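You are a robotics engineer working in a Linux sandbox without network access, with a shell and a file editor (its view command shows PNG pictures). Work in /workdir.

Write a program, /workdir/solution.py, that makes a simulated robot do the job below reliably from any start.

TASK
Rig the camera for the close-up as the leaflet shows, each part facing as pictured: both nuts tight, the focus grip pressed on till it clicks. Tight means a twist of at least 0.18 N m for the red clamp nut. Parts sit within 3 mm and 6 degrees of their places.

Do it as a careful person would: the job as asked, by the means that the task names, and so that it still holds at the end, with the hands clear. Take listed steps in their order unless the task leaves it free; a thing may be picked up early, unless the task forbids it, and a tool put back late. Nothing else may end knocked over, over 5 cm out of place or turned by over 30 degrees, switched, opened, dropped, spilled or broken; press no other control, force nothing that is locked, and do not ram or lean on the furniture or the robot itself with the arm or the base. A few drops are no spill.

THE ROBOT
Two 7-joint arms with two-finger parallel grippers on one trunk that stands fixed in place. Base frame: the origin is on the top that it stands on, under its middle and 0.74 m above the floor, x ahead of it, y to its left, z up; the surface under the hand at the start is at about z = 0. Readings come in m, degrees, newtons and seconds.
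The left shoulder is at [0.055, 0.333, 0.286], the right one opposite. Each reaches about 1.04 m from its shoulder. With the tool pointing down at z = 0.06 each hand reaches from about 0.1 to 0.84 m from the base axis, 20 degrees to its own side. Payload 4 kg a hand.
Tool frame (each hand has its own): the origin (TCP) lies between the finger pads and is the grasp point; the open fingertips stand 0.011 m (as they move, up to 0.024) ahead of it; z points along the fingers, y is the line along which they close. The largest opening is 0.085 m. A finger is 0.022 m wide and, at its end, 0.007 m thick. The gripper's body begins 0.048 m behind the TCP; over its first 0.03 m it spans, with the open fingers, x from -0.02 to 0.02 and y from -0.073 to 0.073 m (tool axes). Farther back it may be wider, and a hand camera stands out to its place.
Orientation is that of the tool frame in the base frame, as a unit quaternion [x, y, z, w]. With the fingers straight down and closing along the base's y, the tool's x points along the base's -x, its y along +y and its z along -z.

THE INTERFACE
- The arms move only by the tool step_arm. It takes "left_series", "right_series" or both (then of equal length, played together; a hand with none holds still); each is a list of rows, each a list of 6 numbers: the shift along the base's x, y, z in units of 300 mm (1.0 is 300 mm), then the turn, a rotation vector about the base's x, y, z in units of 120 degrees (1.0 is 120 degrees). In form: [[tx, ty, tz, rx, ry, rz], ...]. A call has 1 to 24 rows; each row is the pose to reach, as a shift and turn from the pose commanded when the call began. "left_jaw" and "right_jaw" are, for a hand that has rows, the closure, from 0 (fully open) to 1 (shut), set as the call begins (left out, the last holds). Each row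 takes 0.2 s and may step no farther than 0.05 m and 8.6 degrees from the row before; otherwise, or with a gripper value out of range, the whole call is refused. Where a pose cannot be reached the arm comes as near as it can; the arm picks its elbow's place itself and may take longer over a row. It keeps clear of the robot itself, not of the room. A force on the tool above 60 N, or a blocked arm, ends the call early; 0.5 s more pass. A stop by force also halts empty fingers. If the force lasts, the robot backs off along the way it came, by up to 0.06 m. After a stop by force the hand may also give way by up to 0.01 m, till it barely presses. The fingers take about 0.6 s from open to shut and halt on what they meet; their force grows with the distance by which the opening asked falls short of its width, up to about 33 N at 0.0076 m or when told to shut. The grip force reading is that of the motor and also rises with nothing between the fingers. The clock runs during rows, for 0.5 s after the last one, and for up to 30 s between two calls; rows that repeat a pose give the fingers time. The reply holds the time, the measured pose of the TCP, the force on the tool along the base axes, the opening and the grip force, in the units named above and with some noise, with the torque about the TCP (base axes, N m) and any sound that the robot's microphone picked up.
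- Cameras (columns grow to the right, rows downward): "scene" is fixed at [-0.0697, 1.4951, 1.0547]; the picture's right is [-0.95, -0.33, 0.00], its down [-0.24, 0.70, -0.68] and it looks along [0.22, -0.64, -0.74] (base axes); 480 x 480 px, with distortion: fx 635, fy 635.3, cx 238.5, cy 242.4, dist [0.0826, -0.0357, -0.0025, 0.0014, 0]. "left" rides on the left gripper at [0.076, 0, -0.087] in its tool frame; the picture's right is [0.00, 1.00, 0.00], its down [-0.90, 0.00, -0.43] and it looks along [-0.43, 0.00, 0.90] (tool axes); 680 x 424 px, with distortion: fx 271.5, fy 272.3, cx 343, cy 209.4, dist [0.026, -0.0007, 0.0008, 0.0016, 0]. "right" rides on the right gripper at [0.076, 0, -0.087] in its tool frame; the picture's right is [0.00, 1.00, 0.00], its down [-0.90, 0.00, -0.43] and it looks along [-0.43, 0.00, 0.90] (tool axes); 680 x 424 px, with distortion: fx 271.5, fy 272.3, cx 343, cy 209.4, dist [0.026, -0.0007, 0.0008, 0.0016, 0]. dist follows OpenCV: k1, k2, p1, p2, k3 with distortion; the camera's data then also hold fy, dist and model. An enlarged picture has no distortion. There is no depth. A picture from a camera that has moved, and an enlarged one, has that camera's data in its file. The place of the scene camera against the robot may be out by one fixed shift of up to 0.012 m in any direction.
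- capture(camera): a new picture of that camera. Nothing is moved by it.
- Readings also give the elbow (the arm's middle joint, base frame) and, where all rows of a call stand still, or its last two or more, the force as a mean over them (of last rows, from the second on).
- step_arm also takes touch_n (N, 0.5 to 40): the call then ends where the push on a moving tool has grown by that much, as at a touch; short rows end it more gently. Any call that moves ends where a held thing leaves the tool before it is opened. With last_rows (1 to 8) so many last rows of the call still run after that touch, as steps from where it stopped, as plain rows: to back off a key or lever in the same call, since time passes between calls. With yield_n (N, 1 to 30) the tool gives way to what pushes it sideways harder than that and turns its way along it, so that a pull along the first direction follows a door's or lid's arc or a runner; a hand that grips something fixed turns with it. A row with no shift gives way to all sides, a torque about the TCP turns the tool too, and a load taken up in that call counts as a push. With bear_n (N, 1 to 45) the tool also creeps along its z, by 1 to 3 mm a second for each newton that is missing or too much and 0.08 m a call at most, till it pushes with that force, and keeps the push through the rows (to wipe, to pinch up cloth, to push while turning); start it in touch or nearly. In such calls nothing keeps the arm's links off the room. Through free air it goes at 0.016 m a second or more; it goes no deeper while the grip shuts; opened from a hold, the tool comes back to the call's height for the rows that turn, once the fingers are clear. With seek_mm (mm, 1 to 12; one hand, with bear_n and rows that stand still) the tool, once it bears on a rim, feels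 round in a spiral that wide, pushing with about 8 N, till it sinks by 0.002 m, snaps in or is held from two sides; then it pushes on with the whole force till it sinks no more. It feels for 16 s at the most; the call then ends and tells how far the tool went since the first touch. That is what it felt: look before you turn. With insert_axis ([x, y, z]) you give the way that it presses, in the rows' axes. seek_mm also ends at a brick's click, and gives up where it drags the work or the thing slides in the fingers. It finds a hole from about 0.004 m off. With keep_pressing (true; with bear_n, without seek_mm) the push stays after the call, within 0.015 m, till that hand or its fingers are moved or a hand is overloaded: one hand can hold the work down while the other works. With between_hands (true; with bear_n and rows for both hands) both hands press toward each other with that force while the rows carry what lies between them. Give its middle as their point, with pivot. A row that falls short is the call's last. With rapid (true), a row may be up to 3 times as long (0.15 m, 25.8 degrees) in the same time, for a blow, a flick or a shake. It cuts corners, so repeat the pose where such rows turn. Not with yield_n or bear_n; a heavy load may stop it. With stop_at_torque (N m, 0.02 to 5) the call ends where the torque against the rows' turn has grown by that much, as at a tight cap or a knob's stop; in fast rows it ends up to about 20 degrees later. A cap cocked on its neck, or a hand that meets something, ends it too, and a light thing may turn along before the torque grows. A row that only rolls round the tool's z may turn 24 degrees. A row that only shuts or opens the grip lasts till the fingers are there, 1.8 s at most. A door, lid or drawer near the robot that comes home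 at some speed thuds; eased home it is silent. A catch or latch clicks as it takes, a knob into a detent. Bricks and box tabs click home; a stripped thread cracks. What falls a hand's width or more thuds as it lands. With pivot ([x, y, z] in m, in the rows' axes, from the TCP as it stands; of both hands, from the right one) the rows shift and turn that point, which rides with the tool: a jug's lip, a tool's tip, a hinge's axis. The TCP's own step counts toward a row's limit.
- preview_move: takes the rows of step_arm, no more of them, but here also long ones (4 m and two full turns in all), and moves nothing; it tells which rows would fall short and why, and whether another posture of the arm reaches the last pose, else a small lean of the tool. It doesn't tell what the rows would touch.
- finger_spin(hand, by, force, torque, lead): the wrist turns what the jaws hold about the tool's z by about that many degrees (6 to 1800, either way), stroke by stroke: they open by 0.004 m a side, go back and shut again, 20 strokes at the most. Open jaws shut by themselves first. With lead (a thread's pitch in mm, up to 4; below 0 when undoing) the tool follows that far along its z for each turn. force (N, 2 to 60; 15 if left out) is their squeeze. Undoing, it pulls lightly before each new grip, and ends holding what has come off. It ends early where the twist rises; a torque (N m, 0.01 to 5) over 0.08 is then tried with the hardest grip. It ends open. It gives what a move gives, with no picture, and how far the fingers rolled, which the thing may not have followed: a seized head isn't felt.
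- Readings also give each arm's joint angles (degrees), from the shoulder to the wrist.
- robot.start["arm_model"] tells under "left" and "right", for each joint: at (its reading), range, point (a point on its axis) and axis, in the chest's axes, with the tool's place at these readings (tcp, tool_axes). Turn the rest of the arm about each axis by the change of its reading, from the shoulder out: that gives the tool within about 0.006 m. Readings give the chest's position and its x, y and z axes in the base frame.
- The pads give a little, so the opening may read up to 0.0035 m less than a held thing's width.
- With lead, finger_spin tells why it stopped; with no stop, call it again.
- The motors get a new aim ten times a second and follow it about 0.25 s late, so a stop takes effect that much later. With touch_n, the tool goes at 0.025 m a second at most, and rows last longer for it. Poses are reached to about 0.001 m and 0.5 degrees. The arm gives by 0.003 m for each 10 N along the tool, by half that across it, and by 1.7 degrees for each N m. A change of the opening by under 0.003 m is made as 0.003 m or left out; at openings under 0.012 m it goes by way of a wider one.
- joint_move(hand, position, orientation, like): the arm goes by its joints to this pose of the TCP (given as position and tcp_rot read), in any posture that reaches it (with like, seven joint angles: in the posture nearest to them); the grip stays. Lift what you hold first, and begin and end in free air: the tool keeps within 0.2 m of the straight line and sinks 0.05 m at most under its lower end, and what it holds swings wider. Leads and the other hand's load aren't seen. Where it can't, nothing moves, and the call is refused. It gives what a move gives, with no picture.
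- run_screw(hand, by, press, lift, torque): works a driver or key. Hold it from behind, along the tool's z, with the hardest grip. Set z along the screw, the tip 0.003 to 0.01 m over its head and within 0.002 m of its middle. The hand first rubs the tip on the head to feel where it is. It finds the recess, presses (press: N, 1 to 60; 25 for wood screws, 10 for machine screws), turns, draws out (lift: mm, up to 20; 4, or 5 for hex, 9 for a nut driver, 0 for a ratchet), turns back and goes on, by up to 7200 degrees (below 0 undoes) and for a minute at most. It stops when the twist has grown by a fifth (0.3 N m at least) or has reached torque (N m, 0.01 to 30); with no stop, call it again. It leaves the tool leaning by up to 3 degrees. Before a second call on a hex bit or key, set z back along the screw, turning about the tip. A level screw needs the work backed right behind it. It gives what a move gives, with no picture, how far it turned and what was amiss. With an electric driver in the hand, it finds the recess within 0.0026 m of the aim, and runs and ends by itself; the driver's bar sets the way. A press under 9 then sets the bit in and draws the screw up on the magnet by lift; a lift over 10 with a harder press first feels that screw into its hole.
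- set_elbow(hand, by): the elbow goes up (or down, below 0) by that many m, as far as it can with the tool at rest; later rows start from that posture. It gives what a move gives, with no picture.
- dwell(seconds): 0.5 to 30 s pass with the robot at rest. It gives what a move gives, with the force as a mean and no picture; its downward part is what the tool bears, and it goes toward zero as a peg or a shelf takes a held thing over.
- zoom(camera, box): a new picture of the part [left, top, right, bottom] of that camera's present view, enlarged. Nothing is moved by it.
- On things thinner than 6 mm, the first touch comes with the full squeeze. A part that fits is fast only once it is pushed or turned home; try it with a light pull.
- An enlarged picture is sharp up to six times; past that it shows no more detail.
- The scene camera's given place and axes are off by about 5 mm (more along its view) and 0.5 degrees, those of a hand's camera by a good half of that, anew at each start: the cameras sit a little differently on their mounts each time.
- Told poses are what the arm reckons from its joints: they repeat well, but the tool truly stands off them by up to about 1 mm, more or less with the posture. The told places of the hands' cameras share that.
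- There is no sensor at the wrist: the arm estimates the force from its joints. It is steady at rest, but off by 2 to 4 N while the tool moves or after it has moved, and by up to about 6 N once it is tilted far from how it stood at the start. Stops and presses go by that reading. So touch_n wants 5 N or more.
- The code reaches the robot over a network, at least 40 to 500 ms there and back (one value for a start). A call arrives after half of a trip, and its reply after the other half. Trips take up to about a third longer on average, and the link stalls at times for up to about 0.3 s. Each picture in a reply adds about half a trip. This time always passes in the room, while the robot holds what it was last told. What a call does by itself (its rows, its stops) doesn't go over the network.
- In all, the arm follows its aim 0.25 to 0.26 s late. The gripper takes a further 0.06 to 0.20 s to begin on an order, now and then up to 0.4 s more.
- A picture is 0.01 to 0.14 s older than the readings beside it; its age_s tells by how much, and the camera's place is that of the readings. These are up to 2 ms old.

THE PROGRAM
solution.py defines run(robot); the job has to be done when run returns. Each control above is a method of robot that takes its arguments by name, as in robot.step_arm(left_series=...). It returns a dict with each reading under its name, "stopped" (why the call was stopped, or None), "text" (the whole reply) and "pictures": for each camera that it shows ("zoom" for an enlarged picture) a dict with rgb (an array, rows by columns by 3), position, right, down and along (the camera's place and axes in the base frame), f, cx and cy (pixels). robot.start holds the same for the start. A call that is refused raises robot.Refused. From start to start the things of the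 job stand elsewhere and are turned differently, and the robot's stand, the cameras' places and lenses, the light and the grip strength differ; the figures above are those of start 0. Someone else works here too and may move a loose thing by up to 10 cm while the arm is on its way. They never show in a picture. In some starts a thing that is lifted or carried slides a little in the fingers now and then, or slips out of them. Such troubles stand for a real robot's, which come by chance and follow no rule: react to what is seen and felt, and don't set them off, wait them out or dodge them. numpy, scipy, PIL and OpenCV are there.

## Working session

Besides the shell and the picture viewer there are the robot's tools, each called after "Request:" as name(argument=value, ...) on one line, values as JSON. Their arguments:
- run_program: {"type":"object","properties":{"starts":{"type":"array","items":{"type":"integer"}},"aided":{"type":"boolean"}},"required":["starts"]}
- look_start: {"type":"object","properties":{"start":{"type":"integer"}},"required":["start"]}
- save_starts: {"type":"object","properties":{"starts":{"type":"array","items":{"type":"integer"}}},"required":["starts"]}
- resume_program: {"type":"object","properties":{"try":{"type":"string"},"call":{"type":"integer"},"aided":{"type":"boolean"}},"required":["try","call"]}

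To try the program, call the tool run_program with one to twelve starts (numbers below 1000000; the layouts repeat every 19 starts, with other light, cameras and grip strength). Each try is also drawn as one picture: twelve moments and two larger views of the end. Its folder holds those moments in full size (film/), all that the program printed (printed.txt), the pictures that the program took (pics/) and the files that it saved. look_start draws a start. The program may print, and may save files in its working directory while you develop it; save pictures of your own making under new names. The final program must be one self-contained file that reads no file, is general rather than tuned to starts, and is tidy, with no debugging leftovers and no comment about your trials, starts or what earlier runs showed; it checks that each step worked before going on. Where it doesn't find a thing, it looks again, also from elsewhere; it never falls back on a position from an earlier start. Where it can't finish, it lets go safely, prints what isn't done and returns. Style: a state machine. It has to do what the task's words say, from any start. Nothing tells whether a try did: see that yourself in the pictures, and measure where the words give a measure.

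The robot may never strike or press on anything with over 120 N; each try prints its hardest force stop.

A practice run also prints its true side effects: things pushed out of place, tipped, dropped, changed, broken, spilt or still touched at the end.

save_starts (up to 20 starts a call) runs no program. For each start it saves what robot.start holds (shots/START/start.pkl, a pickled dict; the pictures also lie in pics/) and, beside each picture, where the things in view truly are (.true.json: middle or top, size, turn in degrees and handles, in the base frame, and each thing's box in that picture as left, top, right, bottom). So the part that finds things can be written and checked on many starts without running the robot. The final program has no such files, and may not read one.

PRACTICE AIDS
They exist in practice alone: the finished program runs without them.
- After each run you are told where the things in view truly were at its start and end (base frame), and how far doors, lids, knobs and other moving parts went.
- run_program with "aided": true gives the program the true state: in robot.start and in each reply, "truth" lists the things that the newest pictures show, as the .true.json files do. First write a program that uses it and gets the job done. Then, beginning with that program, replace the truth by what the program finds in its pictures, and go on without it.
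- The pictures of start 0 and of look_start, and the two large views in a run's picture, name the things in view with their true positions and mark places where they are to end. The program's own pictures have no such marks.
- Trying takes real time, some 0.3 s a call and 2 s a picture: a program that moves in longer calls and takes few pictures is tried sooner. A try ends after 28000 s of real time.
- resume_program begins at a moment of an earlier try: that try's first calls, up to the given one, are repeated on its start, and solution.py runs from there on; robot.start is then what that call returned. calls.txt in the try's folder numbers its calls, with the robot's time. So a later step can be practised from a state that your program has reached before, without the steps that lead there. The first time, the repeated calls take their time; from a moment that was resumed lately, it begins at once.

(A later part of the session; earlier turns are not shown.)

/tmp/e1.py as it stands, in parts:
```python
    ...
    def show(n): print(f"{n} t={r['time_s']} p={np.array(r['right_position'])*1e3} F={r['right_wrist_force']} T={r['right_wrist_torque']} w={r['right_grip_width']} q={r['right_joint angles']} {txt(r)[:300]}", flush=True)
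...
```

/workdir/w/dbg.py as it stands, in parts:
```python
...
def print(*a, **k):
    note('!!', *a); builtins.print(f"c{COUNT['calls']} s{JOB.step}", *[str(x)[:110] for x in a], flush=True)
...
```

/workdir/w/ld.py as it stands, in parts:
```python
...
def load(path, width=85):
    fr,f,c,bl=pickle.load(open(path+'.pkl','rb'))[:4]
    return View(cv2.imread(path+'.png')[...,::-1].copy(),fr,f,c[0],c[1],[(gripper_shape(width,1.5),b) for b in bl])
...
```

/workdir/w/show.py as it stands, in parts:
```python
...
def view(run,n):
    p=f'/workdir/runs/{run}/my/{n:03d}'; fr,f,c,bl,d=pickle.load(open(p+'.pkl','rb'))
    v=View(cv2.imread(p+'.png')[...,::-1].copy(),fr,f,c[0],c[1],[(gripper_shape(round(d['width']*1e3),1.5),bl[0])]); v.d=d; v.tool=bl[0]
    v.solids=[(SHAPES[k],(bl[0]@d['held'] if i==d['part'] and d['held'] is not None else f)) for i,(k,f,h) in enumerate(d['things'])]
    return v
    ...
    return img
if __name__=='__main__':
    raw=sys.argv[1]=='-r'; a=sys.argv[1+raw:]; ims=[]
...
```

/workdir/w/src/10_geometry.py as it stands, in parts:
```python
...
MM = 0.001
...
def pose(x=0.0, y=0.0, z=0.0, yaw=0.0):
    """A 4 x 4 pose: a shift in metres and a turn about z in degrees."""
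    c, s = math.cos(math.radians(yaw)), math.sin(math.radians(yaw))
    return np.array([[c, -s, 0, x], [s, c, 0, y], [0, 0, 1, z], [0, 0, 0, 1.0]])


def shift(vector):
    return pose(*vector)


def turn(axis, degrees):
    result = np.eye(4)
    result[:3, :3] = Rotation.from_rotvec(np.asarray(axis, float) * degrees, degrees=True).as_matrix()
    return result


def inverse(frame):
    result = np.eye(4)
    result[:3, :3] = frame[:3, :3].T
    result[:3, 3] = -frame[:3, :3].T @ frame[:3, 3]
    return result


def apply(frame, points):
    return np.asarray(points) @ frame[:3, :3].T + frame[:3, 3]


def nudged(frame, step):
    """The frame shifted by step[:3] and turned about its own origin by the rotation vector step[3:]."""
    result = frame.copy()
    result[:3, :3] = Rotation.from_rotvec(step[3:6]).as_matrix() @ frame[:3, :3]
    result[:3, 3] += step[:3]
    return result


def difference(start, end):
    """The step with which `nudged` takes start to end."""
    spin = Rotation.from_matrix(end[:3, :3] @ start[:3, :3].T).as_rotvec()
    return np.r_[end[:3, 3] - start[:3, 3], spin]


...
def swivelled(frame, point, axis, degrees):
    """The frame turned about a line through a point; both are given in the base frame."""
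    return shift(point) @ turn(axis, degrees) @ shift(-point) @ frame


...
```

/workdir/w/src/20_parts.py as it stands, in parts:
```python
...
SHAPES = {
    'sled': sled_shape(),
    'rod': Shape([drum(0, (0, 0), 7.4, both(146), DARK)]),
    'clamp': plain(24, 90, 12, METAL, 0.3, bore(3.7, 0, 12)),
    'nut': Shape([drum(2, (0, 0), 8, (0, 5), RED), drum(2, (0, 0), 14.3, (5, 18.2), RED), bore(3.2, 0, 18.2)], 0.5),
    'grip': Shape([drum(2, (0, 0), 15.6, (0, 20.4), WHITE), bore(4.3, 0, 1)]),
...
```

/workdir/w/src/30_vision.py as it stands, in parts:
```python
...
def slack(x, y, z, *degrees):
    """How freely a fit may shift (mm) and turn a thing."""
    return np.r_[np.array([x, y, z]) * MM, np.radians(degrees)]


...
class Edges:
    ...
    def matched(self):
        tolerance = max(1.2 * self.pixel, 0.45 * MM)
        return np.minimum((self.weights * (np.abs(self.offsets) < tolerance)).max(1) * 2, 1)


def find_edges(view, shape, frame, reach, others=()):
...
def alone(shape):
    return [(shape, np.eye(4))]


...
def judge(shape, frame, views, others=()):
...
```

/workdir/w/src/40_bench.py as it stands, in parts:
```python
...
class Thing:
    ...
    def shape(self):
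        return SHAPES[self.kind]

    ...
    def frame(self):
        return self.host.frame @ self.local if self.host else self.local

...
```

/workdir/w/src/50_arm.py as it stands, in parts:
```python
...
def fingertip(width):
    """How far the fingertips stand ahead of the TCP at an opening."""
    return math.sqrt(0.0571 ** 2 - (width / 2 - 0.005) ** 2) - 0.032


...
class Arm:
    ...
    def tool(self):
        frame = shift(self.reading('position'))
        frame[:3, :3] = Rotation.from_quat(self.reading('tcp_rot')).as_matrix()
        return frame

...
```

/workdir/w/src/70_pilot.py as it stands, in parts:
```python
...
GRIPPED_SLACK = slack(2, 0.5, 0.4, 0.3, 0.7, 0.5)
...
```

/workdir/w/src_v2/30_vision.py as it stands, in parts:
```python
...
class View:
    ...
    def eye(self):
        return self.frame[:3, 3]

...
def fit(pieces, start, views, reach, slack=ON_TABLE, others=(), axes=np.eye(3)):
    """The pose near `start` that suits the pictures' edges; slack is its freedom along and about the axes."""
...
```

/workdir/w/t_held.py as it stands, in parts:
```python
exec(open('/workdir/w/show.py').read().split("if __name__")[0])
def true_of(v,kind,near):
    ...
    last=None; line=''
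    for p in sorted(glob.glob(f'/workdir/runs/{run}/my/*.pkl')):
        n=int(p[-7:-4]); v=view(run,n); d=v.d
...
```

```bash
cd /workdir; cat > w/t_load.py <<'E'
exec(open('/workdir/w/show.py').read().split("if __name__")[0])
def sequences(run):
    n=len(glob.glob(f'/workdir/runs/{run}/my/*.pkl'))
    D={i:pickle.load(open(f'/workdir/runs/{run}/my/{i:03d}.pkl','rb')) for i in range(1,n+1)}
    mounts={}
    for side in('left','right'):
        M=[inverse(bl[0])@fr@inverse(d['corr']) for fr,f,c,bl,d in D.values() if d['side']==side and d['state']!='survey']
        if M: mounts[side]=nudged(M[0],np.median([difference(M[0],m) for m in M],0))
    def V(i):
        v=view(run,i); v.n=i
        v.tool=v.frame@inverse(v.d['corr'])@inverse(mounts[v.d['side']]); v.blockers=[(v.blockers[0][0],v.tool)]
        v.others=[s for j,s in enumerate(v.solids) if j!=v.d['part']]; return v
    seq=[]
    for i in range(1,n+1):
        d=D[i][4]
        if d['state']=='grasp':
            if len(seq)>1: yield seq
            seq=[V(i)]
        elif seq and d['held'] is not None and (d['state']=='align' or d['state']=='carry' and D[i-1][4]['state']=='grasp') and len(seq)<3: seq.append(V(i))
    if len(seq)>1: yield seq
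def meas(v,shape,start,reach,free,exp=None):
    fr=fit(alone(shape),v.tool@start,[v],reach,free,v.others,v.tool[:3,:3],None if exp is None else v.tool@exp)
    return inverse(v.tool)@fr,judge(shape,fr,[v],v.others)
def dd(shape,a,b):
    foot=np.array([0,0,shape.low[2]])
    return np.r_[(apply(b,foot)-apply(a,foot))[[0,2]]*1e3,np.degrees(difference(a,b)[4])]
if __name__=='__main__':
  for run in sys.argv[1:]:
    for seq in sequences(run):
        v=seq[0]; kind=v.d['things'][v.d['part']][0]; shape=SHAPES[kind]
        held,ref=meas(v,shape,v.d['held'],3*MM,GRIPPED_SLACK)
        line=f'{run[9:]} v{v.n} {kind:10s} ref {ref.edges:.2f}'
        for w in seq[1:]:
            now=judge(shape,w.tool@held,[w],w.others)
            h,ver=meas(w,shape,held,2*MM,slack(1,.3,1,.3,1.5,.4))
            line+=f' | {now.edges:.2f} -> {ver.edges:.2f} {dd(shape,held,h).round(1)}'
        print(re.sub(r' +',' ',line),flush=True)
E
sed -i '1i import re' w/ld.py; (python3 w/t_load.py 021_start1 021_start3 021_start0 > /tmp/a.txt &  python3 w/t_load.py 021_start2 021_start7 > /tmp/b.txt; wait); cat /tmp/a.txt /tmp/b.txt | sort -k3,3 -s | cut -c1-110
```

```text
1 v124 bar ref 0.82 | 0.78 -> 0.81 [ 0. 0.1 -0.1] | 0.78 -> 0.79 [ 0.1 0. -0.1]
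2 v140 bar ref 0.87 | 0.80 -> 0.81 [-0. 0.2 -0.1] | 0.80 -> 0.81 [-0. 0.1 -0.1]
7 v129 bar ref 0.86 | 0.70 -> 0.72 [ 0.1 -0.1 -0. ] | 0.78 -> 0.77 [ 0.1 -0.1 -0.1]
1 v95 battery ref 0.88 | 0.82 -> 0.95 [-1.1 0.3 -1.1] | 0.79 -> 0.98 [-0.9 0.4 -0.9]
2 v101 battery ref 0.99 | 0.98 -> 0.99 [-0.3 0.1 -0.3] | 0.98 -> 0.98 [-0.2 0.1 -0.2]
2 v106 battery ref 0.99 | 0.99 -> 0.99 [ 0.1 -0.3 -0.2] | 0.97 -> 0.97 [ 0.2 -0.3 -0.1]
7 v100 battery ref 0.93 | 0.98 -> 0.98 [-0. -0. -0.1] | 0.98 -> 0.97 [ 0.1 0. -0. ]
1 v73 camera ref 0.86 | 0.83 -> 0.83 [ 0.1 -0.1 -0. ] | 0.77 -> 0.85 [ 0.5 -0.2 0.3]
2 v79 camera ref 0.97 | 0.85 -> 0.92 [-0.1 0.1 0.1] | 0.85 -> 0.91 [-0. 0.1 0.2]
7 v77 camera ref 0.89 | 0.90 -> 0.94 [-0.2 0.4 -0. ] | 0.90 -> 0.92 [-0.2 0.4 -0. ]
1 v88 cartridge ref 0.93 | 0.96 -> 0.97 [-0.1 0.1 -0.8] | 0.88 -> 0.94 [ 0. 0.1 -0.4]
2 v94 cartridge ref 0.93 | 0.97 -> 0.97 [-0.1 0.1 -0.6] | 0.89 -> 0.92 [ 0. 0.1 -0.6]
7 v92 cartridge ref 0.88 | 0.90 -> 0.97 [-0.1 0.2 -0.7] | 0.83 -> 0.91 [ 0. 0.2 -0.5]
1 v34 clamp ref 0.86 | 0.95 -> 0.95 [ 0.1 -0.2 0. ] | 0.94 -> 0.93 [ 0.1 -0.1 -0. ]
1 v47 clamp ref 0.98 | 0.91 -> 0.90 [-0.1 -0. 0.4] | 0.92 -> 0.92 [-0.1 -0.1 0.3]
3 v34 clamp ref 0.99 | 0.80 -> 0.90 [-0. 1.3 -1.7] | 0.85 -> 0.92 [-0. 1.3 -1.7]
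3 v41 clamp ref 1.00 | 0.96 -> 0.95 [ 0.4 -0.6 0.3] | 0.77 -> 0.77 [ 0.3 -0.3 0. ]
3 v58 clamp ref 0.99 | 0.94 -> 0.95 [-0.2 0.2 -0.1] | 0.98 -> 0.98 [-0.1 0.1 0. ]
0 v51 clamp ref 0.95 | 0.91 -> 0.92 [0.1 0.1 0.1] | 0.91 -> 0.90 [ 0. 0.1 -0.2]
0 v59 clamp ref 0.95 | 0.98 -> 0.98 [ 0.1 -0.1 -0. ] | 0.95 -> 0.95 [ 0.1 -0.1 -0.1]
2 v33 clamp ref 0.98 | 0.97 -> 0.98 [ 0.2 -0.1 -0. ] | 0.95 -> 0.96 [ 0.1 0.2 -0.3]
2 v40 clamp ref 0.95 | 0.87 -> 0.86 [-0. 0.1 -0.2] | 0.90 -> 0.89 [ 0. 0. -0.]
7 v35 clamp ref 0.98 | 0.92 -> 0.91 [ 0.2 -0.1 0. ] | 0.92 -> 0.92 [ 0.2 -0.2 0.1]
7 v48 clamp ref 0.99 | 0.84 -> 0.89 [-0.1 -0.2 0.4] | 0.87 -> 0.89 [-0.1 -0.2 0.4]
1 v157 diffuser ref 0.96 | 0.96 -> 0.97 [-0. -0.1 -0.1] | 0.95 -> 0.95 [ 0.1 -0.1 -0.1]
2 v170 diffuser ref 0.98 | 0.97 -> 0.97 [ 0. -0.2 0.1] | 0.96 -> 0.96 [-0. -0.1 0. ]
7 v167 diffuser ref 0.96 | 0.96 -> 0.96 [ 0.1 -0.2 0.2] | 0.96 -> 0.96 [ 0.1 -0.1 0.1]
1 v142 floodlight ref 0.94 | 0.91 -> 0.94 [0. 0.1 0.6] | 0.94 -> 0.94 [0.1 0. 0.5]
2 v155 floodlight ref 0.96 | 0.86 -> 0.95 [ 0.1 -0. 0.7] | 0.85 -> 0.94 [ 0.1 -0. 0.6]
7 v152 floodlight ref 0.92 | 0.93 -> 0.93 [ 0.2 -0.1 0.5] | 0.92 -> 0.92 [ 0.2 -0. 0.5]
1 v117 green ref 0.96 | 0.95 -> 0.95 [ 0.1 -0.1 -0.1] | 0.96 -> 0.95 [ 0.2 -0.2 -0.1]
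2 v133 green ref 0.95 | 0.97 -> 0.97 [ 0.2 -0. 0. ] | 0.97 -> 0.96 [ 0.2 -0. -0. ]
7 v122 green ref 0.92 | 0.92 -> 0.95 [-0.5 -0. -0.3] | 0.93 -> 0.96 [-0.3 -0.1 -0.3]
1 v66 grip ref 0.95 | 0.78 -> 0.81 [-0.3 0.2 -0.3] | 0.86 -> 0.86 [-0.2 0.1 -0.2]
2 v62 grip ref 0.89 | 0.74 -> 0.78 [-0.5 0.5 -0.5] | 0.86 -> 0.85 [-0.3 0.3 -0.3]
2 v66 grip ref 0.93 | 0.82 -> 0.85 [-0.4 0.3 -0.3] | 0.78 -> 0.81 [-0. 0. -0.1]
7 v70 grip ref 0.90 | 0.78 -> 0.78 [-0.2 0.1 -0.2] | 0.80 -> 0.80 [ 0. 0. -0.]
1 v102 hood ref 0.98 | 0.84 -> 0.94 [-0. -0.1 -0. ] | 0.85 -> 0.96 [ 0.1 -0.3 -0.1]
2 v113 hood ref 0.99 | 0.98 -> 0.98 [-0. -0.1 0. ] | 0.98 -> 0.98 [ 0. -0.1 0. ]
2 v118 hood ref 0.99 | 0.94 -> 0.94 [ 0. -0.3 -0.1] | 0.96 -> 0.95 [ 0. -0.3 -0.1]
7 v107 hood ref 0.99 | 0.97 -> 0.97 [ 0.1 -0.1 0. ] | 0.93 -> 0.92 [ 0.1 -0.1 0. ]
1 v81 lens ref 0.88 | 0.91 -> 0.91 [ 0.1 -0.1 0. ] | 0.87 -> 0.88 [ 0.2 -0. 0.1]
2 v87 lens ref 0.85 | 0.87 -> 0.87 [0. 0. 0.] | 0.85 -> 0.86 [0. 0.1 0. ]
7 v85 lens ref 0.94 | 0.94 -> 0.95 [-0.1 0.2 0. ] | 0.94 -> 0.94 [-0. 0.2 0. ]
1 v132 microphone ref 0.84 | 0.76 -> 0.84 [-0.3 -0.1 -0.8] | 0.73 -> 0.81 [-0.2 -0.2 -0.8]
2 v148 microphone ref 0.69 | 0.67 -> 0.69 [0.3 0.2 0.6] | 0.68 -> 0.69 [0.2 0.3 0.4]
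7 v144 microphone ref 0.87 | 0.89 -> 0.89 [-0.1 0. -0.2] | 0.89 -> 0.89 [-0.1 0.1 -0.2]
1 v150 monitor ref 0.95 | 0.93 -> 0.94 [-0.2 0.1 -0.2] | 0.92 -> 0.93 [ 0. 0.1 -0.1]
2 v163 monitor ref 0.93 | 0.89 -> 0.96 [0.2 0. 0.3] | 0.88 -> 0.95 [0.1 0.1 0.3]
7 v160 monitor ref 0.97 | 0.96 -> 0.96 [0.1 0.1 0.4] | 0.84 -> 0.88 [0.3 0.1 0.7]
1 v53 nut ref 0.79 | 0.88 -> 0.93 [-0.3 0.3 0.1] | 0.82 -> 0.84 [-0.2 0.4 0.5]
1 v60 nut ref 0.93 | 0.92 -> 0.92 [-0.2 0.2 -0. ] | 0.86 -> 0.87 [-0.3 0.4 0.2]
3 v69 nut ref 0.88 | 0.90 -> 0.91 [ 0. -0.1 -0.1] | 0.82 -> 0.81 [0. 0.2 0.1]
3 v79 nut ref 0.95 | 0.81 -> 0.88 [-0. -0.4 -0.1] | 0.75 -> 0.80 [-0.1 -0.1 0.1]
3 v95 nut ref 0.91 | 0.89 -> 0.90 [-0.1 0. -0. ] | 0.82 -> 0.84 [-0.1 0.2 0.1]
3 v111 nut ref 0.92 | 0.88 -> 0.90 [-0. -0.1 -0.3] | 0.83 -> 0.82 [-0. 0.1 -0.1]
0 v65 nut ref 0.88 | 0.85 -> 0.87 [-0.3 0.2 -0.2] | 0.72 -> 0.74 [-0.1 0.3 0. ]
0 v81 nut ref 0.91 | 0.84 -> 0.86 [-0.2 0.1 -0.4] | 0.84 -> 0.84 [-0. 0.1 -0.2]
0 v97 nut ref 0.87 | 0.82 -> 0.81 [-0.3 0.2 -0.3] | 0.75 -> 0.76 [-0.1 0.2 -0.1]
0 v113 nut ref 0.81 | 0.82 -> 0.81 [-0.3 0.2 -0.4] | 0.81 -> 0.80 [-0.2 0.3 -0.2]
2 v46 nut ref 0.89 | 0.91 -> 0.91 [-0.1 0.1 -0.2] | 0.88 -> 0.89 [ 0.1 -0. -0.1]
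2 v52 nut ref 0.86 | 0.88 -> 0.87 [ 0. -0. 0.1] | 0.78 -> 0.82 [-0.3 0.3 0.1]
2 v56 nut ref 0.89 | 0.84 -> 0.84 [-0.1 0.1 -0.3] | 0.81 -> 0.78 [ 0. 0.1 -0.1]
7 v54 nut ref 0.89 | 0.88 -> 0.87 [-0.2 0.2 0. ] | 0.79 -> 0.80 [-0.1 0.3 0.3]
7 v60 nut ref 0.91 | 0.87 -> 0.87 [-0.1 0.1 -0.2] | 0.84 -> 0.82 [0. 0.1 0.2]
7 v64 nut ref 0.90 | 0.89 -> 0.89 [-0. 0. -0.1] | 0.80 -> 0.81 [0.1 0.1 0.3]
1 v110 orange ref 0.99 | 0.96 -> 0.96 [ 0. -0.2 -0.1] | 0.96 -> 0.96 [ 0.2 -0.1 -0.1]
2 v126 orange ref 0.99 | 0.97 -> 0.97 [ 0. -0.2 -0.1] | 0.97 -> 0.96 [ 0.1 -0.1 -0.1]
7 v115 orange ref 0.99 | 0.98 -> 0.98 [-0. -0. -0.1] | 0.96 -> 0.96 [ 0. -0. -0.1]
1 v18 rod ref 0.94 | 0.81 -> 0.85 [-0. 0.2 -0.2] | 0.73 -> 0.85 [-0.1 0.4 -0.4]
1 v26 rod ref 0.96 | 0.82 -> 0.88 [-0. 0.3 -0.2] | 0.87 -> 0.90 [-0. 0.3 -0.1]
3 v18 rod ref 0.86 | 0.92 -> 0.92 [-0. 0.2 -0.3] | 0.89 -> 0.93 [-0. 0.3 -0.2]
3 v26 rod ref 0.92 | 0.77 -> 0.85 [-0. 0.1 -0.2] | 0.72 -> 0.82 [-0.1 0.1 -0.4]
0 v17 rod ref 0.79 | 0.73 -> 0.76 [-0. 0.2 -0.1] | 0.68 -> 0.75 [-0. 0.3 -0.1]
0 v43 rod ref 0.84 | 0.70 -> 0.75 [0. 0.3 0.1] | 0.65 -> 0.78 [-0.1 0.3 -0.5]
2 v17 rod ref 0.95 | 0.85 -> 0.87 [0. 0.1 0.1] | 0.92 -> 0.92 [0. 0.3 0. ]
2 v25 rod ref 0.82 | 0.81 -> 0.84 [-0. 0.2 -0. ] | 0.80 -> 0.81 [0. 0.2 0.1]
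7 v19 rod ref 1.00 | 0.84 -> 0.88 [0. 0.1 0.1] | 0.92 -> 0.94 [0. 0.3 0. ]
7 v27 rod ref 0.84 | 0.81 -> 0.85 [0. 0.2 0. ] | 0.72 -> 0.88 [-0. 0.2 -0.1]
```

```bash
cd /workdir; cat > w/t_slide.py <<'E'
exec(open('/workdir/w/t_load.py').read().split("if __name__=='__main__':\n  for run")[0])
NEAR=slack(1,.3,1,.3,1.5,.4); FAR=slack(4,.3,5,.3,8,.4)
STARTS=[pose(x*MM,0,z*MM)@turn((0,1,0),a) for x,z,a in [(0,0,0),(0,4,0),(0,8,0),(0,-4,0),(4,0,0),(-4,0,0),(8,0,0),(-8,0,0),(0,0,7),(0,0,-7),(0,4,7),(0,4,-7),(0,0,14),(0,0,-14)]]
def track(w,shape,held,kind):
    free=FAR*[kind!='rod' or .05,1,1,1,1,1]
    near,v0=meas(w,shape,held,2*MM,NEAR)
    fits=[meas(w,shape,s@held,4*MM,free,held) for s in STARTS]
    h,v=max(fits,key=lambda p:p[1].score-.004*np.linalg.norm(dd(shape,held,p[0])))
    return (h if v.score>v0.score*1.12 else near),v0,v
rng=np.random.default_rng(1)
res={}
for run in sys.argv[1:]:
    for seq in sequences(run):
        v=seq[0]; kind=v.d['things'][v.d['part']][0]; shape=SHAPES[kind]
        held,ref=meas(v,shape,v.d['held'],3*MM,GRIPPED_SLACK)
        for w in seq[1:]:
            true,_=meas(w,shape,held,2*MM,NEAR)
            down=-w.tool[2,:3]*[1,0,1]
            for name,s in [('none',np.eye(4)),('down',shift(down*rng.uniform(1,9)*MM)),('side',pose(rng.uniform(-6,6)*MM*(kind!='rod'))),('turn',turn((0,1,0),rng.uniform(-10,10))),('mix',pose(rng.uniform(-3,3)*MM*(kind!='rod'),0,rng.uniform(0,6)*MM)@turn((0,1,0),rng.uniform(-8,8)))]:
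                believed=inverse(s)@true if name!='none' else held
                h,v0,v1=track(w,shape,believed,kind); e=dd(shape,true,h)
                bad=abs(e[0])>.8 or abs(e[1])>1.5 or abs(e[2])>2
                res.setdefault((kind,name),[]).append(bad)
                if bad: print(run[9:],f'v{w.n}',kind,name,dd(shape,believed,true).round(1),'err',e.round(1),f'ref {ref.score:.2f} near {v0.score:.2f} far {v1.score:.2f}',flush=True)
print({n:f'{sum(sum(v) for k,v in res.items() if k[1]==n)}/{sum(len(v) for k,v in res.items() if k[1]==n)}' for n in('none','down','side','turn','mix')})
E
export OMP_NUM_THREADS=1; time (python3 w/t_slide.py 021_start1 021_start3 > /tmp/a.txt &  python3 w/t_slide.py 021_start2 021_start7 > /tmp/b.txt; wait); cat /tmp/a.txt /tmp/b.txt | sort -k3,3 -s | sed -E 's/ +/ /g' | cut -c1-130
```

```text
{'none': '0/56', 'down': '14/56', 'side': '5/56', 'turn': '20/56', 'mix': '18/56'}
{'none': '1/86', 'down': '24/86', 'side': '13/86', 'turn': '35/86', 'mix': '26/86'}
7 v130 bar mix [-2.9 3.7 -1.7] err [ 1.8 -1.8 0.9] ref 0.54 near 0.42 far 0.46
1 v89 cartridge down [-0. 9. 0.] err [ 2.7 -6. -0.6] ref 0.52 near 0.31 far 0.60
1 v89 cartridge side [-3.1 0. 0. ] err [ 2.6 -0.4 0.5] ref 0.52 near 0.57 far 0.61
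1 v89 cartridge turn [-3.9 0.1 -4.9] err [ 3.8 -0.2 4.7] ref 0.52 near 0.57 far 0.62
1 v89 cartridge mix [0.7 1.5 4.2] err [-0.1 -1.4 -4. ] ref 0.52 near 0.62 far 0.63
1 v91 cartridge down [-0. 6.6 0. ] err [ 1.8 -4.4 -2. ] ref 0.52 near 0.38 far 0.61
1 v91 cartridge mix [-1. 4. -0.7] err [ 1.6 -3.6 0.1] ref 0.52 near 0.58 far 0.61
2 v95 cartridge down [0. 8.8 0. ] err [ 2. -5. -1.8] ref 0.76 near 0.38 far 0.74
2 v97 cartridge down [0. 6.5 0. ] err [ 1.8 -4.7 -1.8] ref 0.76 near 0.46 far 0.75
2 v97 cartridge turn [-6.8 0.3 -8.5] err [ 5.4 -2.9 6. ] ref 0.76 near 0.55 far 0.71
2 v97 cartridge mix [-4.7 1.4 -5.9] err [ 4.7 -1.2 5.4] ref 0.76 near 0.69 far 0.72
7 v93 cartridge down [0. 7.5 0. ] err [ 0.7 -2. -1.1] ref 0.69 near 0.44 far 0.75
7 v93 cartridge turn [-3.7 0.1 -4.5] err [ 3.6 -0.1 4.5] ref 0.69 near 0.71 far 0.72
7 v93 cartridge mix [3.9 6. 7.4] err [ 0.5 -2.4 -4.5] ref 0.69 near 0.51 far 0.75
7 v95 cartridge down [0. 6.2 0. ] err [ 1.6 -3.9 -1.6] ref 0.69 near 0.47 far 0.73
7 v95 cartridge mix [-1.2 1.9 0.7] err [ 0.9 -2. -0.8] ref 0.69 near 0.73 far 0.70
3 v44 clamp mix [-0.6 6.1 -6.7] err [ 4.9 -8.6 5.1] ref 0.81 near 0.41 far 0.54
3 v61 clamp turn [-5.2 -4.7 -9.4] err [ 0.8 -0.2 1.9] ref 0.77 near 0.17 far 0.69
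7 v36 clamp down [-0. 3.2 0. ] err [ 0.8 -1.6 1.2] ref 0.81 near 0.69 far 0.71
7 v49 clamp side [-3. 0. 0.] err [ 2.6 -3. 1.4] ref 0.68 near 0.44 far 0.59
7 v51 clamp mix [-5.4 6.4 -8. ] err [ 5.6 -5.7 8. ] ref 0.68 near 0.49 far 0.49
1 v158 diffuser turn [4.2 0.1 3.5] err [-3.5 0.2 -4.3] ref 0.51 near 0.75 far 0.76
1 v158 diffuser mix [9. 1.5 7.2] err [-8. -1.3 -8.2] ref 0.51 near 0.75 far 0.75
1 v160 diffuser down [0. 2.2 0. ] err [ 0.5 -1.9 -0.6] ref 0.51 near 0.74 far 0.75
1 v160 diffuser turn [-8.5 0.6 -7.1] err [ 6.3 -0.2 14.7] ref 0.51 near 0.55 far 0.68
1 v160 diffuser mix [-5.6 2. -5.9] err [ 0.8 -1.8 -1. ] ref 0.51 near 0.65 far 0.74
2 v171 diffuser down [0. 7.6 0. ] err [ 0.5 -2.3 -2.2] ref 0.54 near 0.66 far 0.76
2 v171 diffuser turn [-9.8 0.6 -8.1] err [ 1.6 -0.9 1.6] ref 0.54 near 0.62 far 0.74
2 v171 diffuser mix [-0.1 4.4 -2.6] err [ 0.4 -4.4 2.3] ref 0.54 near 0.69 far 0.76
2 v173 diffuser down [-0. 2.1 0. ] err [ 0.5 -1.8 -0.3] ref 0.54 near 0.73 far 0.75
2 v173 diffuser turn [-3.9 0.1 -3.2] err [ 3.4 -0.5 3.7] ref 0.54 near 0.69 far 0.75
7 v168 diffuser side [-2.2 0. 0. ] err [ 1.4 -0.6 0.8] ref 0.62 near 0.70 far 0.75
7 v170 diffuser down [0. 4. 0.] err [ 0.8 -3.6 -0.2] ref 0.62 near 0.71 far 0.76
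7 v170 diffuser side [-2.1 0. 0. ] err [2.7 0.3 0. ] ref 0.62 near 0.67 far 0.74
7 v170 diffuser turn [5.2 0.3 4.3] err [-4.8 -0.2 -4.7] ref 0.62 near 0.73 far 0.74
7 v170 diffuser mix [-0.4 4.2 0.6] err [ 1.1 -3.9 -0.7] ref 0.62 near 0.73 far 0.75
1 v118 green down [0. 2.5 0. ] err [ 0.5 -2.3 -0.4] ref 0.85 near 0.82 far 0.84
1 v118 green mix [14.1 3.3 7.6] err [-2.8 0.8 -1.5] ref 0.85 near 0.67 far 0.85
1 v120 green down [-0. 6. 0.] err [ 1. -5.7 -0.5] ref 0.85 near 0.80 far 0.81
1 v120 green side [2.3 0. 0. ] err [-1.6 0.2 -0.8] ref 0.85 near 0.84 far 0.83
1 v120 green mix [10.1 2.8 7.1] err [-1.9 0.2 -1.2] ref 0.85 near 0.62 far 0.84
2 v134 green down [0. 7.9 0. ] err [ 0.2 -7.7 -0.1] ref 0.83 near 0.75 far 0.82
2 v134 green side [2.8 0. 0. ] err [-1.6 0.4 -0.9] ref 0.83 near 0.84 far 0.85
2 v134 green turn [3.3 0.1 2. ] err [-2.4 0.1 -1.6] ref 0.83 near 0.83 far 0.86
2 v136 green side [5.6 0. 0. ] err [-4.4 0. -1.6] ref 0.83 near 0.80 far 0.83
2 v136 green mix [4.5 3.3 1.8] err [-3.6 -3.3 -2.8] ref 0.83 near 0.81 far 0.83
7 v123 green down [0.1 6.7 0. ] err [-0. -6.6 0.1] ref 0.79 near 0.74 far 0.81
7 v123 green turn [-2.5 0. -1.5] err [ 2.2 -0.3 1.7] ref 0.79 near 0.77 far 0.83
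7 v125 green down [0. 2.3 0. ] err [ 0.2 -2.2 -0.5] ref 0.79 near 0.82 far 0.83
7 v125 green side [5. 0. 0.] err [-4.1 -0.2 -1.2] ref 0.79 near 0.79 far 0.85
7 v125 green turn [-11.2 0.6 -6.9] err [ 4.4 -1.7 2.7] ref 0.79 near 0.58 far 0.77
7 v125 green mix [-2. 1.9 -2.2] err [ 2.4 -1.4 1.6] ref 0.79 near 0.75 far 0.83
2 v114 hood turn [7.3 3.3 5.2] err [-1.3 -0.5 -1. ] ref 0.90 near 0.75 far 0.88
2 v114 hood mix [-3.5 2.8 -1.9] err [ 2.1 -0.2 1.5] ref 0.90 near 0.87 far 0.88
2 v115 hood turn [-14.4 -4.4 -9.7] err [2.9 1.2 2.4] ref 0.90 near 0.26 far 0.88
1 v135 microphone side [-2.9 0. 0. ] err [ 1.3 -0.9 0.5] ref 0.67 near 0.55 far 0.57
1 v135 microphone turn [4.1 0.2 7. ] err [-0.8 0.5 -0.6] ref 0.67 near 0.27 far 0.60
2 v149 microphone turn [-3.8 0.8 -6.2] err [ 3.4 -1.2 4.5] ref 0.61 near 0.54 far 0.60
2 v151 microphone turn [ 2.1 -0.3 3.4] err [-1.5 0.5 -1.7] ref 0.61 near 0.58 far 0.60
7 v145 microphone side [2.7 0. 0. ] err [-1.8 1.2 -0.7] ref 0.70 near 0.80 far 0.81
7 v145 microphone turn [3.6 0.2 6.1] err [-3. 1.9 -1.9] ref 0.70 near 0.82 far 0.81
7 v145 microphone mix [1.2 3.7 4.8] err [-1.5 1.1 -0.7] ref 0.70 near 0.25 far 0.81
7 v147 microphone side [4.9 0. 0. ] err [-2.8 1.9 -1.2] ref 0.70 near 0.19 far 0.81
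7 v147 microphone turn [4.8 0.3 8.1] err [-2.8 1.9 -1.3] ref 0.70 near 0.29 far 0.81
7 v161 monitor turn [ 4.5 -0.7 5.6] err [-8.2 4.3 -6.4] ref 0.84 near 0.74 far 0.82
7 v163 monitor down [1.6 7.2 0. ] err [-8.9 5.5 -6. ] ref 0.84 near 0.29 far 0.82
7 v163 monitor mix [0.3 0.2 4. ] err [-8.9 6.3 -3.7] ref 0.84 near 0.70 far 0.80
1 v54 nut turn [2. 0.1 3.7] err [-1.1 0.8 -2. ] ref 0.41 near 0.71 far 0.72
1 v56 nut turn [3.9 0.2 7.1] err [-1. 1.1 -0.6] ref 0.41 near 0.52 far 0.68
1 v61 nut turn [1.6 0.1 2.9] err [-0.8 0.6 -1.4] ref 0.68 near 0.72 far 0.72
1 v63 nut turn [3.3 0.2 6.1] err [-0.9 0.9 -0.8] ref 0.68 near 0.55 far 0.69
1 v63 nut mix [ 2.6 0.9 -0.3] err [-0.8 0.7 -0.6] ref 0.68 near 0.68 far 0.69
3 v72 nut side [5.4 0. 0. ] err [-0.9 1. -0.8] ref 0.68 near 0.13 far 0.63
3 v72 nut turn [-1.6 0.1 -3. ] err [ 1. -0.6 2.2] ref 0.68 near 0.64 far 0.63
3 v80 nut down [-0. 3.2 0. ] err [ 1. -1.3 0.4] ref 0.74 near 0.69 far 0.70
3 v82 nut turn [3.6 0.2 6.7] err [-0.8 0.7 -1.1] ref 0.74 near 0.48 far 0.63
3 v82 nut mix [-2.2 2.3 1. ] err [ 1.6 -1.9 0.3] ref 0.74 near 0.62 far 0.65
3 v98 nut mix [-5.6 6.4 -8. ] err [ 1.3 -1.1 1.5] ref 0.68 near 0.40 far 0.59
3 v112 nut down [0. 3.9 0. ] err [ 1.1 -1.3 0.4] ref 0.70 near 0.65 far 0.69
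3 v114 nut down [-0. 3.2 0. ] err [ 1.1 -1.4 0. ] ref 0.70 near 0.58 far 0.62
3 v114 nut turn [3.3 0.2 6.1] err [-0.8 0.7 -1.1] ref 0.70 near 0.52 far 0.63
2 v47 nut turn [2. 0. 3.7] err [-1.1 0.8 -1.9] ref 0.68 near 0.69 far 0.68
2 v49 nut down [-0. 2.5 0. ] err [ 0.8 -1.1 0.3] ref 0.68 near 0.63 far 0.66
2 v53 nut down [-0.7 3.1 0. ] err [ 0.9 -1.2 0.4] ref 0.65 near 0.64 far 0.67
2 v53 nut turn [1.6 0.3 2.9] err [-0.9 0.4 -2. ] ref 0.65 near 0.67 far 0.67
2 v54 nut side [1.7 0. 0. ] err [-0.8 0.7 -0.7] ref 0.65 near 0.65 far 0.66
2 v54 nut turn [3.5 0.7 6.1] err [-1.4 1.1 -2. ] ref 0.65 near 0.53 far 0.67
2 v54 nut mix [ 2.6 0.9 -0.3] err [-0.9 0.6 -0.9] ref 0.65 near 0.64 far 0.68
2 v59 nut turn [1.7 0. 3.2] err [-1.1 0.6 -2.8] ref 0.68 near 0.56 far 0.59
7 v55 nut down [-0. 3.9 0. ] err [ 0.9 -1.1 0.4] ref 0.66 near 0.63 far 0.66
7 v55 nut turn [1.5 0. 2.8] err [-0.9 0.6 -1.5] ref 0.66 near 0.67 far 0.67
7 v57 nut down [-0. 3.2 0. ] err [ 0.9 -1.2 0.2] ref 0.66 near 0.58 far 0.63
7 v57 nut turn [3.3 0.2 6.1] err [-1.2 1.2 -1.2] ref 0.66 near 0.51 far 0.64
7 v57 nut mix [1.3 1.7 5.2] err [-2. 2. -2.] ref 0.66 near 0.47 far 0.63
7 v61 nut turn [ 3.5 -0.7 6.1] err [-2. 2.2 -2.3] ref 0.71 near 0.69 far 0.71
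7 v61 nut mix [3.1 0.9 2. ] err [-1.1 0.7 -1.7] ref 0.71 near 0.64 far 0.71
7 v62 nut mix [0.5 2.8 0.7] err [ 0.9 -1.3 0.1] ref 0.71 near 0.59 far 0.63
7 v65 nut side [3.3 0. 0. ] err [-1.1 1. -1. ] ref 0.69 near 0.70 far 0.69
7 v65 nut turn [-2.4 0. -4.4] err [ 1.2 -0.9 2. ] ref 0.69 near 0.64 far 0.69
7 v67 nut down [-0. 2.4 0. ] err [ 0.9 -1.1 0.3] ref 0.69 near 0.63 far 0.64
7 v67 nut turn [-1.3 -0. -2.5] err [ 0.9 -0.5 1.9] ref 0.69 near 0.62 far 0.64
7 v67 nut mix [-2.9 3. -7.4] err [ 1.1 -0.9 1.5] ref 0.69 near 0.47 far 0.63
1 v111 orange down [-0. 5. 0.] err [ 0.9 -4.7 -0.3] ref 0.81 near 0.76 far 0.78
1 v111 orange side [3.4 0. 0. ] err [-2.5 -0. -1.4] ref 0.81 near 0.78 far 0.78
1 v111 orange turn [-6.7 0.3 -4.1] err [ 6.6 -0.1 4. ] ref 0.81 near 0.70 far 0.77
1 v111 orange mix [-7.3 3.4 -5.6] err [ 7.3 -2.9 5.4] ref 0.81 near 0.70 far 0.77
1 v113 orange down [0. 8.7 0. ] err [ 0.3 -8.6 -0.4] ref 0.81 near 0.76 far 0.80
1 v113 orange mix [8.2 1.1 3.7] err [-2.6 -1.3 -4.2] ref 0.81 near 0.64 far 0.81
2 v127 orange down [0. 3.9 0. ] err [ 0.6 -3.9 -0.1] ref 0.86 near 0.85 far 0.85
2 v127 orange side [3.1 0. 0. ] err [-2.1 0. -1.2] ref 0.86 near 0.84 far 0.86
2 v127 orange turn [-15.4 1.3 -9.5] err [ 1. -2.1 0.1] ref 0.86 near 0.52 far 0.81
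2 v127 orange mix [-0.9 2.2 -0.4] err [ 0.6 -2.1 -0.2] ref 0.86 near 0.84 far 0.85
2 v129 orange down [0. 2. 0.] err [ 0.3 -1.9 -0.3] ref 0.86 near 0.83 far 0.85
2 v129 orange turn [2. 0. 1.2] err [-1.5 0.1 -1. ] ref 0.86 near 0.85 far 0.85
2 v129 orange mix [1.9 4.8 1.7] err [-1.4 -4.6 -2. ] ref 0.86 near 0.84 far 0.84
7 v116 orange down [0. 4.8 0. ] err [ 0.8 -4.4 -0.2] ref 0.85 near 0.73 far 0.75
7 v116 orange side [3.6 0. 0. ] err [-2.7 0.1 -1.4] ref 0.85 near 0.72 far 0.76
7 v116 orange turn [4.7 0.2 2.9] err [-4. -0.3 -2.5] ref 0.85 near 0.72 far 0.76
7 v118 orange down [0. 1.8 0. ] err [ 0.2 -1.8 -0.3] ref 0.85 near 0.76 far 0.78
7 v118 orange side [-1.3 0. 0. ] err [ 0.9 -0.2 0.4] ref 0.85 near 0.72 far 0.78
7 v118 orange turn [-11.9 0.7 -7.3] err [ 1.2 -3.1 0.4] ref 0.85 near 0.56 far 0.72
7 v118 orange mix [-9. 3.8 -5.9] err [ 1.5 -5.7 -0. ] ref 0.85 near 0.57 far 0.73
1 v19 rod turn [-3.5 -0. -7.1] err [2.9 3. 2. ] ref 0.77 near 0.46 far 0.68
1 v21 rod down [-0. 7.6 0. ] err [-0.7 -3.7 -5.9] ref 0.77 near 0.43 far 0.59
1 v21 rod mix [0.3 4.5 0.6] err [-0.8 -1.7 -4.7] ref 0.77 near 0.48 far 0.60
1 v27 rod turn [-1.9 -0.1 -3.9] err [1.9 0.4 3.4] ref 0.79 near 0.68 far 0.75
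1 v29 rod down [0. 2.6 0. ] err [-0. -2.3 -0.1] ref 0.79 near 0.69 far 0.77
1 v29 rod turn [2.5 0.3 5. ] err [-2.4 -0.1 -4.6] ref 0.79 near 0.75 far 0.78
1 v29 rod mix [3.4 3.4 7.7] err [-2.7 0.8 -2.5] ref 0.79 near 0.60 far 0.78
3 v19 rod turn [-3. -0.1 -6.2] err [2.4 2.7 1.2] ref 0.67 near 0.62 far 0.71
3 v19 rod mix [3.2 3.2 7.3] err [-3.2 -3.2 -6.9] ref 0.67 near 0.62 far 0.66
3 v21 rod down [-0.1 8.6 0. ] err [-0.3 -2.2 -3. ] ref 0.67 near 0.28 far 0.62
3 v21 rod turn [1.7 0.2 3.4] err [-1.7 -0. -3.3] ref 0.67 near 0.66 far 0.69
3 v21 rod mix [-3. 5.6 -7.6] err [2.3 1.5 1.9] ref 0.67 near 0.50 far 0.71
3 v27 rod down [-0. 1.9 0. ] err [-0. -1.8 -0.2] ref 0.67 near 0.64 far 0.69
3 v27 rod turn [-4. 0.6 -8.1] err [3.8 6.6 7.1] ref 0.67 near 0.47 far 0.63
3 v27 rod mix [-1.7 1.7 -3.8] err [ 1.7 -1.5 3.2] ref 0.67 near 0.62 far 0.68
3 v29 rod turn [ 2.4 -0.1 4.8] err [-2.4 0.1 -4.7] ref 0.67 near 0.73 far 0.75
3 v29 rod mix [-3.2 4.1 -7.5] err [2.2 0.4 0.1] ref 0.67 near 0.59 far 0.74
2 v18 rod down [-0. 5.1 0. ] err [-0. -4.8 -0.4] ref 0.74 near 0.59 far 0.59
2 v18 rod turn [-3.5 -0. -7.1] err [3.4 0.3 6.6] ref 0.74 near 0.61 far 0.67
2 v26 rod turn [-1.9 0.2 -3.9] err [1.7 2.3 2.2] ref 0.61 near 0.62 far 0.71
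2 v26 rod mix [-0.7 0.9 -1.6] err [0.7 1.8 1.4] ref 0.61 near 0.61 far 0.70
2 v28 rod none [0. 0.2 0.1] err [0.3 3.3 2.4] ref 0.61 near 0.63 far 0.75
2 v28 rod down [0. 2.6 0. ] err [0.3 2.3 2.1] ref 0.61 near 0.56 far 0.75
2 v28 rod turn [ 2.5 -0.1 5. ] err [-1.8 3.3 0.3] ref 0.61 near 0.66 far 0.74
2 v28 rod mix [3.4 2.9 7.7] err [-3.4 -2.8 -7.7] ref 0.61 near 0.68 far 0.70
7 v20 rod down [-0. 8.4 0. ] err [-0. -1.7 -0. ] ref 0.80 near 0.32 far 0.60
7 v20 rod turn [-3.8 -0. -7.7] err [3.1 1.8 2.6] ref 0.80 near 0.52 far 0.67
7 v20 rod mix [-2.9 2.7 -6.5] err [2.3 0.8 2.2] ref 0.80 near 0.53 far 0.66
7 v22 rod turn [-4.6 0.1 -9.4] err [ 4.5 -0. 8.6] ref 0.80 near 0.65 far 0.71
7 v22 rod mix [2.7 5.1 6.6] err [-2. 0.8 -1.2] ref 0.80 near 0.50 far 0.67
7 v28 rod turn [-3.3 0.4 -6.7] err [2.6 2.8 1.7] ref 0.61 near 0.62 far 0.80
7 v28 rod mix [3.6 0.4 7.4] err [-2.8 2. -0.8] ref 0.61 near 0.53 far 0.76
7 v30 rod turn [-1.5 0.1 -3. ] err [1.1 2.3 0. ] ref 0.61 near 0.68 far 0.78
7 v30 rod mix [-2.6 0.7 -5.3] err [ 2.5 -0.8 4.9] ref 0.61 near 0.69 far 0.77
real	3m12.148s
user	5m12.152s
sys	0m4.116s
```

```bash
cd /workdir; cat > w/t_slide.py <<'E'
exec(open('/workdir/w/t_load.py').read().split("if __name__=='__main__':\n  for run")[0])
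NEAR=slack(.4,.3,1,.3,1,.4); FAR=slack(.4,.3,2,.3,1,.4); TURN=slack(.4,.3,2,.3,5,.4); SIDE=slack(3,.3,1,.3,1,.4)
def rate(w,shape,h):
    fr=w.tool@h; e=find_edges(w,shape,fr,MM,w.others)
    if e is None: return 0,0
    t=np.abs(e.normals@w.tool[:3,1])<.7
    v=judge(shape,fr,[w],w.others)
    return (v.edges+e.matched[t].sum()/(t.sum()+1))/2*(.3+.7*v.colours), t.sum()
def track(w,shape,held,kind):
    def f(s,free,reach=2.5*MM):
        fr=fit(alone(shape),w.tool@s@held,[w],reach,free,w.others,w.tool[:3,:3]); return inverse(w.tool)@fr
    down=-w.tool[2,:3]*[1,0,1]
    near=f(np.eye(4),NEAR,1.5*MM); r0,n=rate(w,shape,near)
    if n<3: return near,r0,r0
    hub=np.array([0,0,fingertip(w.d['width'])-.008])
    C=[(f(shift(down*d*MM),FAR),.04) for d in (2.5,5,7.5,10,13,-3)]
    C+=[(f(swivelled(shift(down*d*MM),hub,(0,1,0),a),TURN),.09) for d in (0,4) for a in(-12,-7,-3,3,7,12)]
    C+=[(f(pose(x*MM),SIDE),.09) for x in (-6,-3,3,6)]
    r,h=max(((rate(w,shape,h)[0]*(1-1.3*p),h) for h,p in C),key=lambda p:p[0])
    return (h if r>r0 else near),r0,r
rng=np.random.default_rng(1)
res={}
for run in sys.argv[1:]:
    for seq in sequences(run):
        v=seq[0]; kind=v.d['things'][v.d['part']][0]; shape=SHAPES[kind]
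        held,ref=meas(v,shape,v.d['held'],3*MM,GRIPPED_SLACK)
        if kind=='nut' and len(res.get(('nut','none'),[]))>8: continue
        for w in seq[1:]:
            true,_=meas(w,shape,held,2*MM,slack(1,.3,1,.3,1.5,.4))
            down=-w.tool[2,:3]*[1,0,1]; hub=np.array([0,0,fingertip(w.d['width'])-.008])
            for name,s in [('none',np.eye(4)),('down',shift(down*rng.uniform(1,9)*MM)),('side',pose(rng.uniform(-6,6)*MM*(kind!='rod'))),('turn',swivelled(shift(down*rng.uniform(0,4)*MM),hub,(0,1,0),rng.uniform(-10,10)))]:
                believed=inverse(s)@true if name!='none' else held
                h,v0,v1=track(w,shape,believed,kind); e=dd(shape,true,h)
                bad=abs(e[0])>.8 or abs(e[1])>3 or abs(e[2])>2.5
                res.setdefault((kind,name),[]).append(bad)
                if bad and name in('none','down') and kind!='rod' or name=='none' and bad: print(run[9:],f'v{w.n}',kind,name,dd(shape,believed,true).round(1),'err',e.round(1),f'near {v0:.2f} far {v1:.2f}',flush=True)
for n in('none','down','side','turn'): print(n,' '.join(f'{k[0]} {sum(v)}/{len(v)}' for k,v in res.items() if k[1]==n and sum(v)))
E
export OMP_NUM_THREADS=1; time (python3 w/t_slide.py 021_start1 021_start3 > /tmp/a.txt &  python3 w/t_slide.py 021_start2 021_start7 > /tmp/b.txt; wait); cat /tmp/a.txt /tmp/b.txt | sed -E 's/ +/ /g' | cut -c1-200
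```

```text
1 v96 battery none [-1.1 0.3 -1.1] err [1.3 0. 1.5] near 0.77 far 0.75
none battery 1/2
down rod 7/8
side clamp 2/10 nut 4/10 battery 1/2 orange 1/2 microphone 2/2
turn rod 5/8 clamp 3/10 nut 3/10 grip 1/2 cartridge 1/2 orange 1/2 green 2/2 microphone 1/2 diffuser 2/2
2 v54 nut none [-0.3 0.3 0.1] err [-1.6 1.6 -1.6] near 0.62 far 0.63
2 v54 nut down [-1.6 7.5 0. ] err [-1.2 1.7 -0. ] near 0.13 far 0.66
2 v114 hood down [-1.2 2.8 0. ] err [ 1. -0.4 0.6] near 0.95 far 0.93
2 v115 hood down [-1.6 3.7 0. ] err [ 1.3 -0.6 0.7] near 0.95 far 0.92
7 v61 nut none [-0.1 0.1 -0.2] err [-0.8 1. -0.4] near 0.76 far 0.77
none nut 2/10
down rod 7/8 nut 1/10 hood 2/6
side nut 4/10 battery 1/6 hood 2/6 orange 1/4 green 1/4 microphone 2/4 monitor 1/4
turn rod 4/8 clamp 1/8 nut 4/10 grip 2/6 cartridge 2/4 hood 2/6 orange 3/4 green 2/4 microphone 1/4 diffuser 3/4
real	3m48.477s
user	5m57.025s
sys	0m3.282s
```

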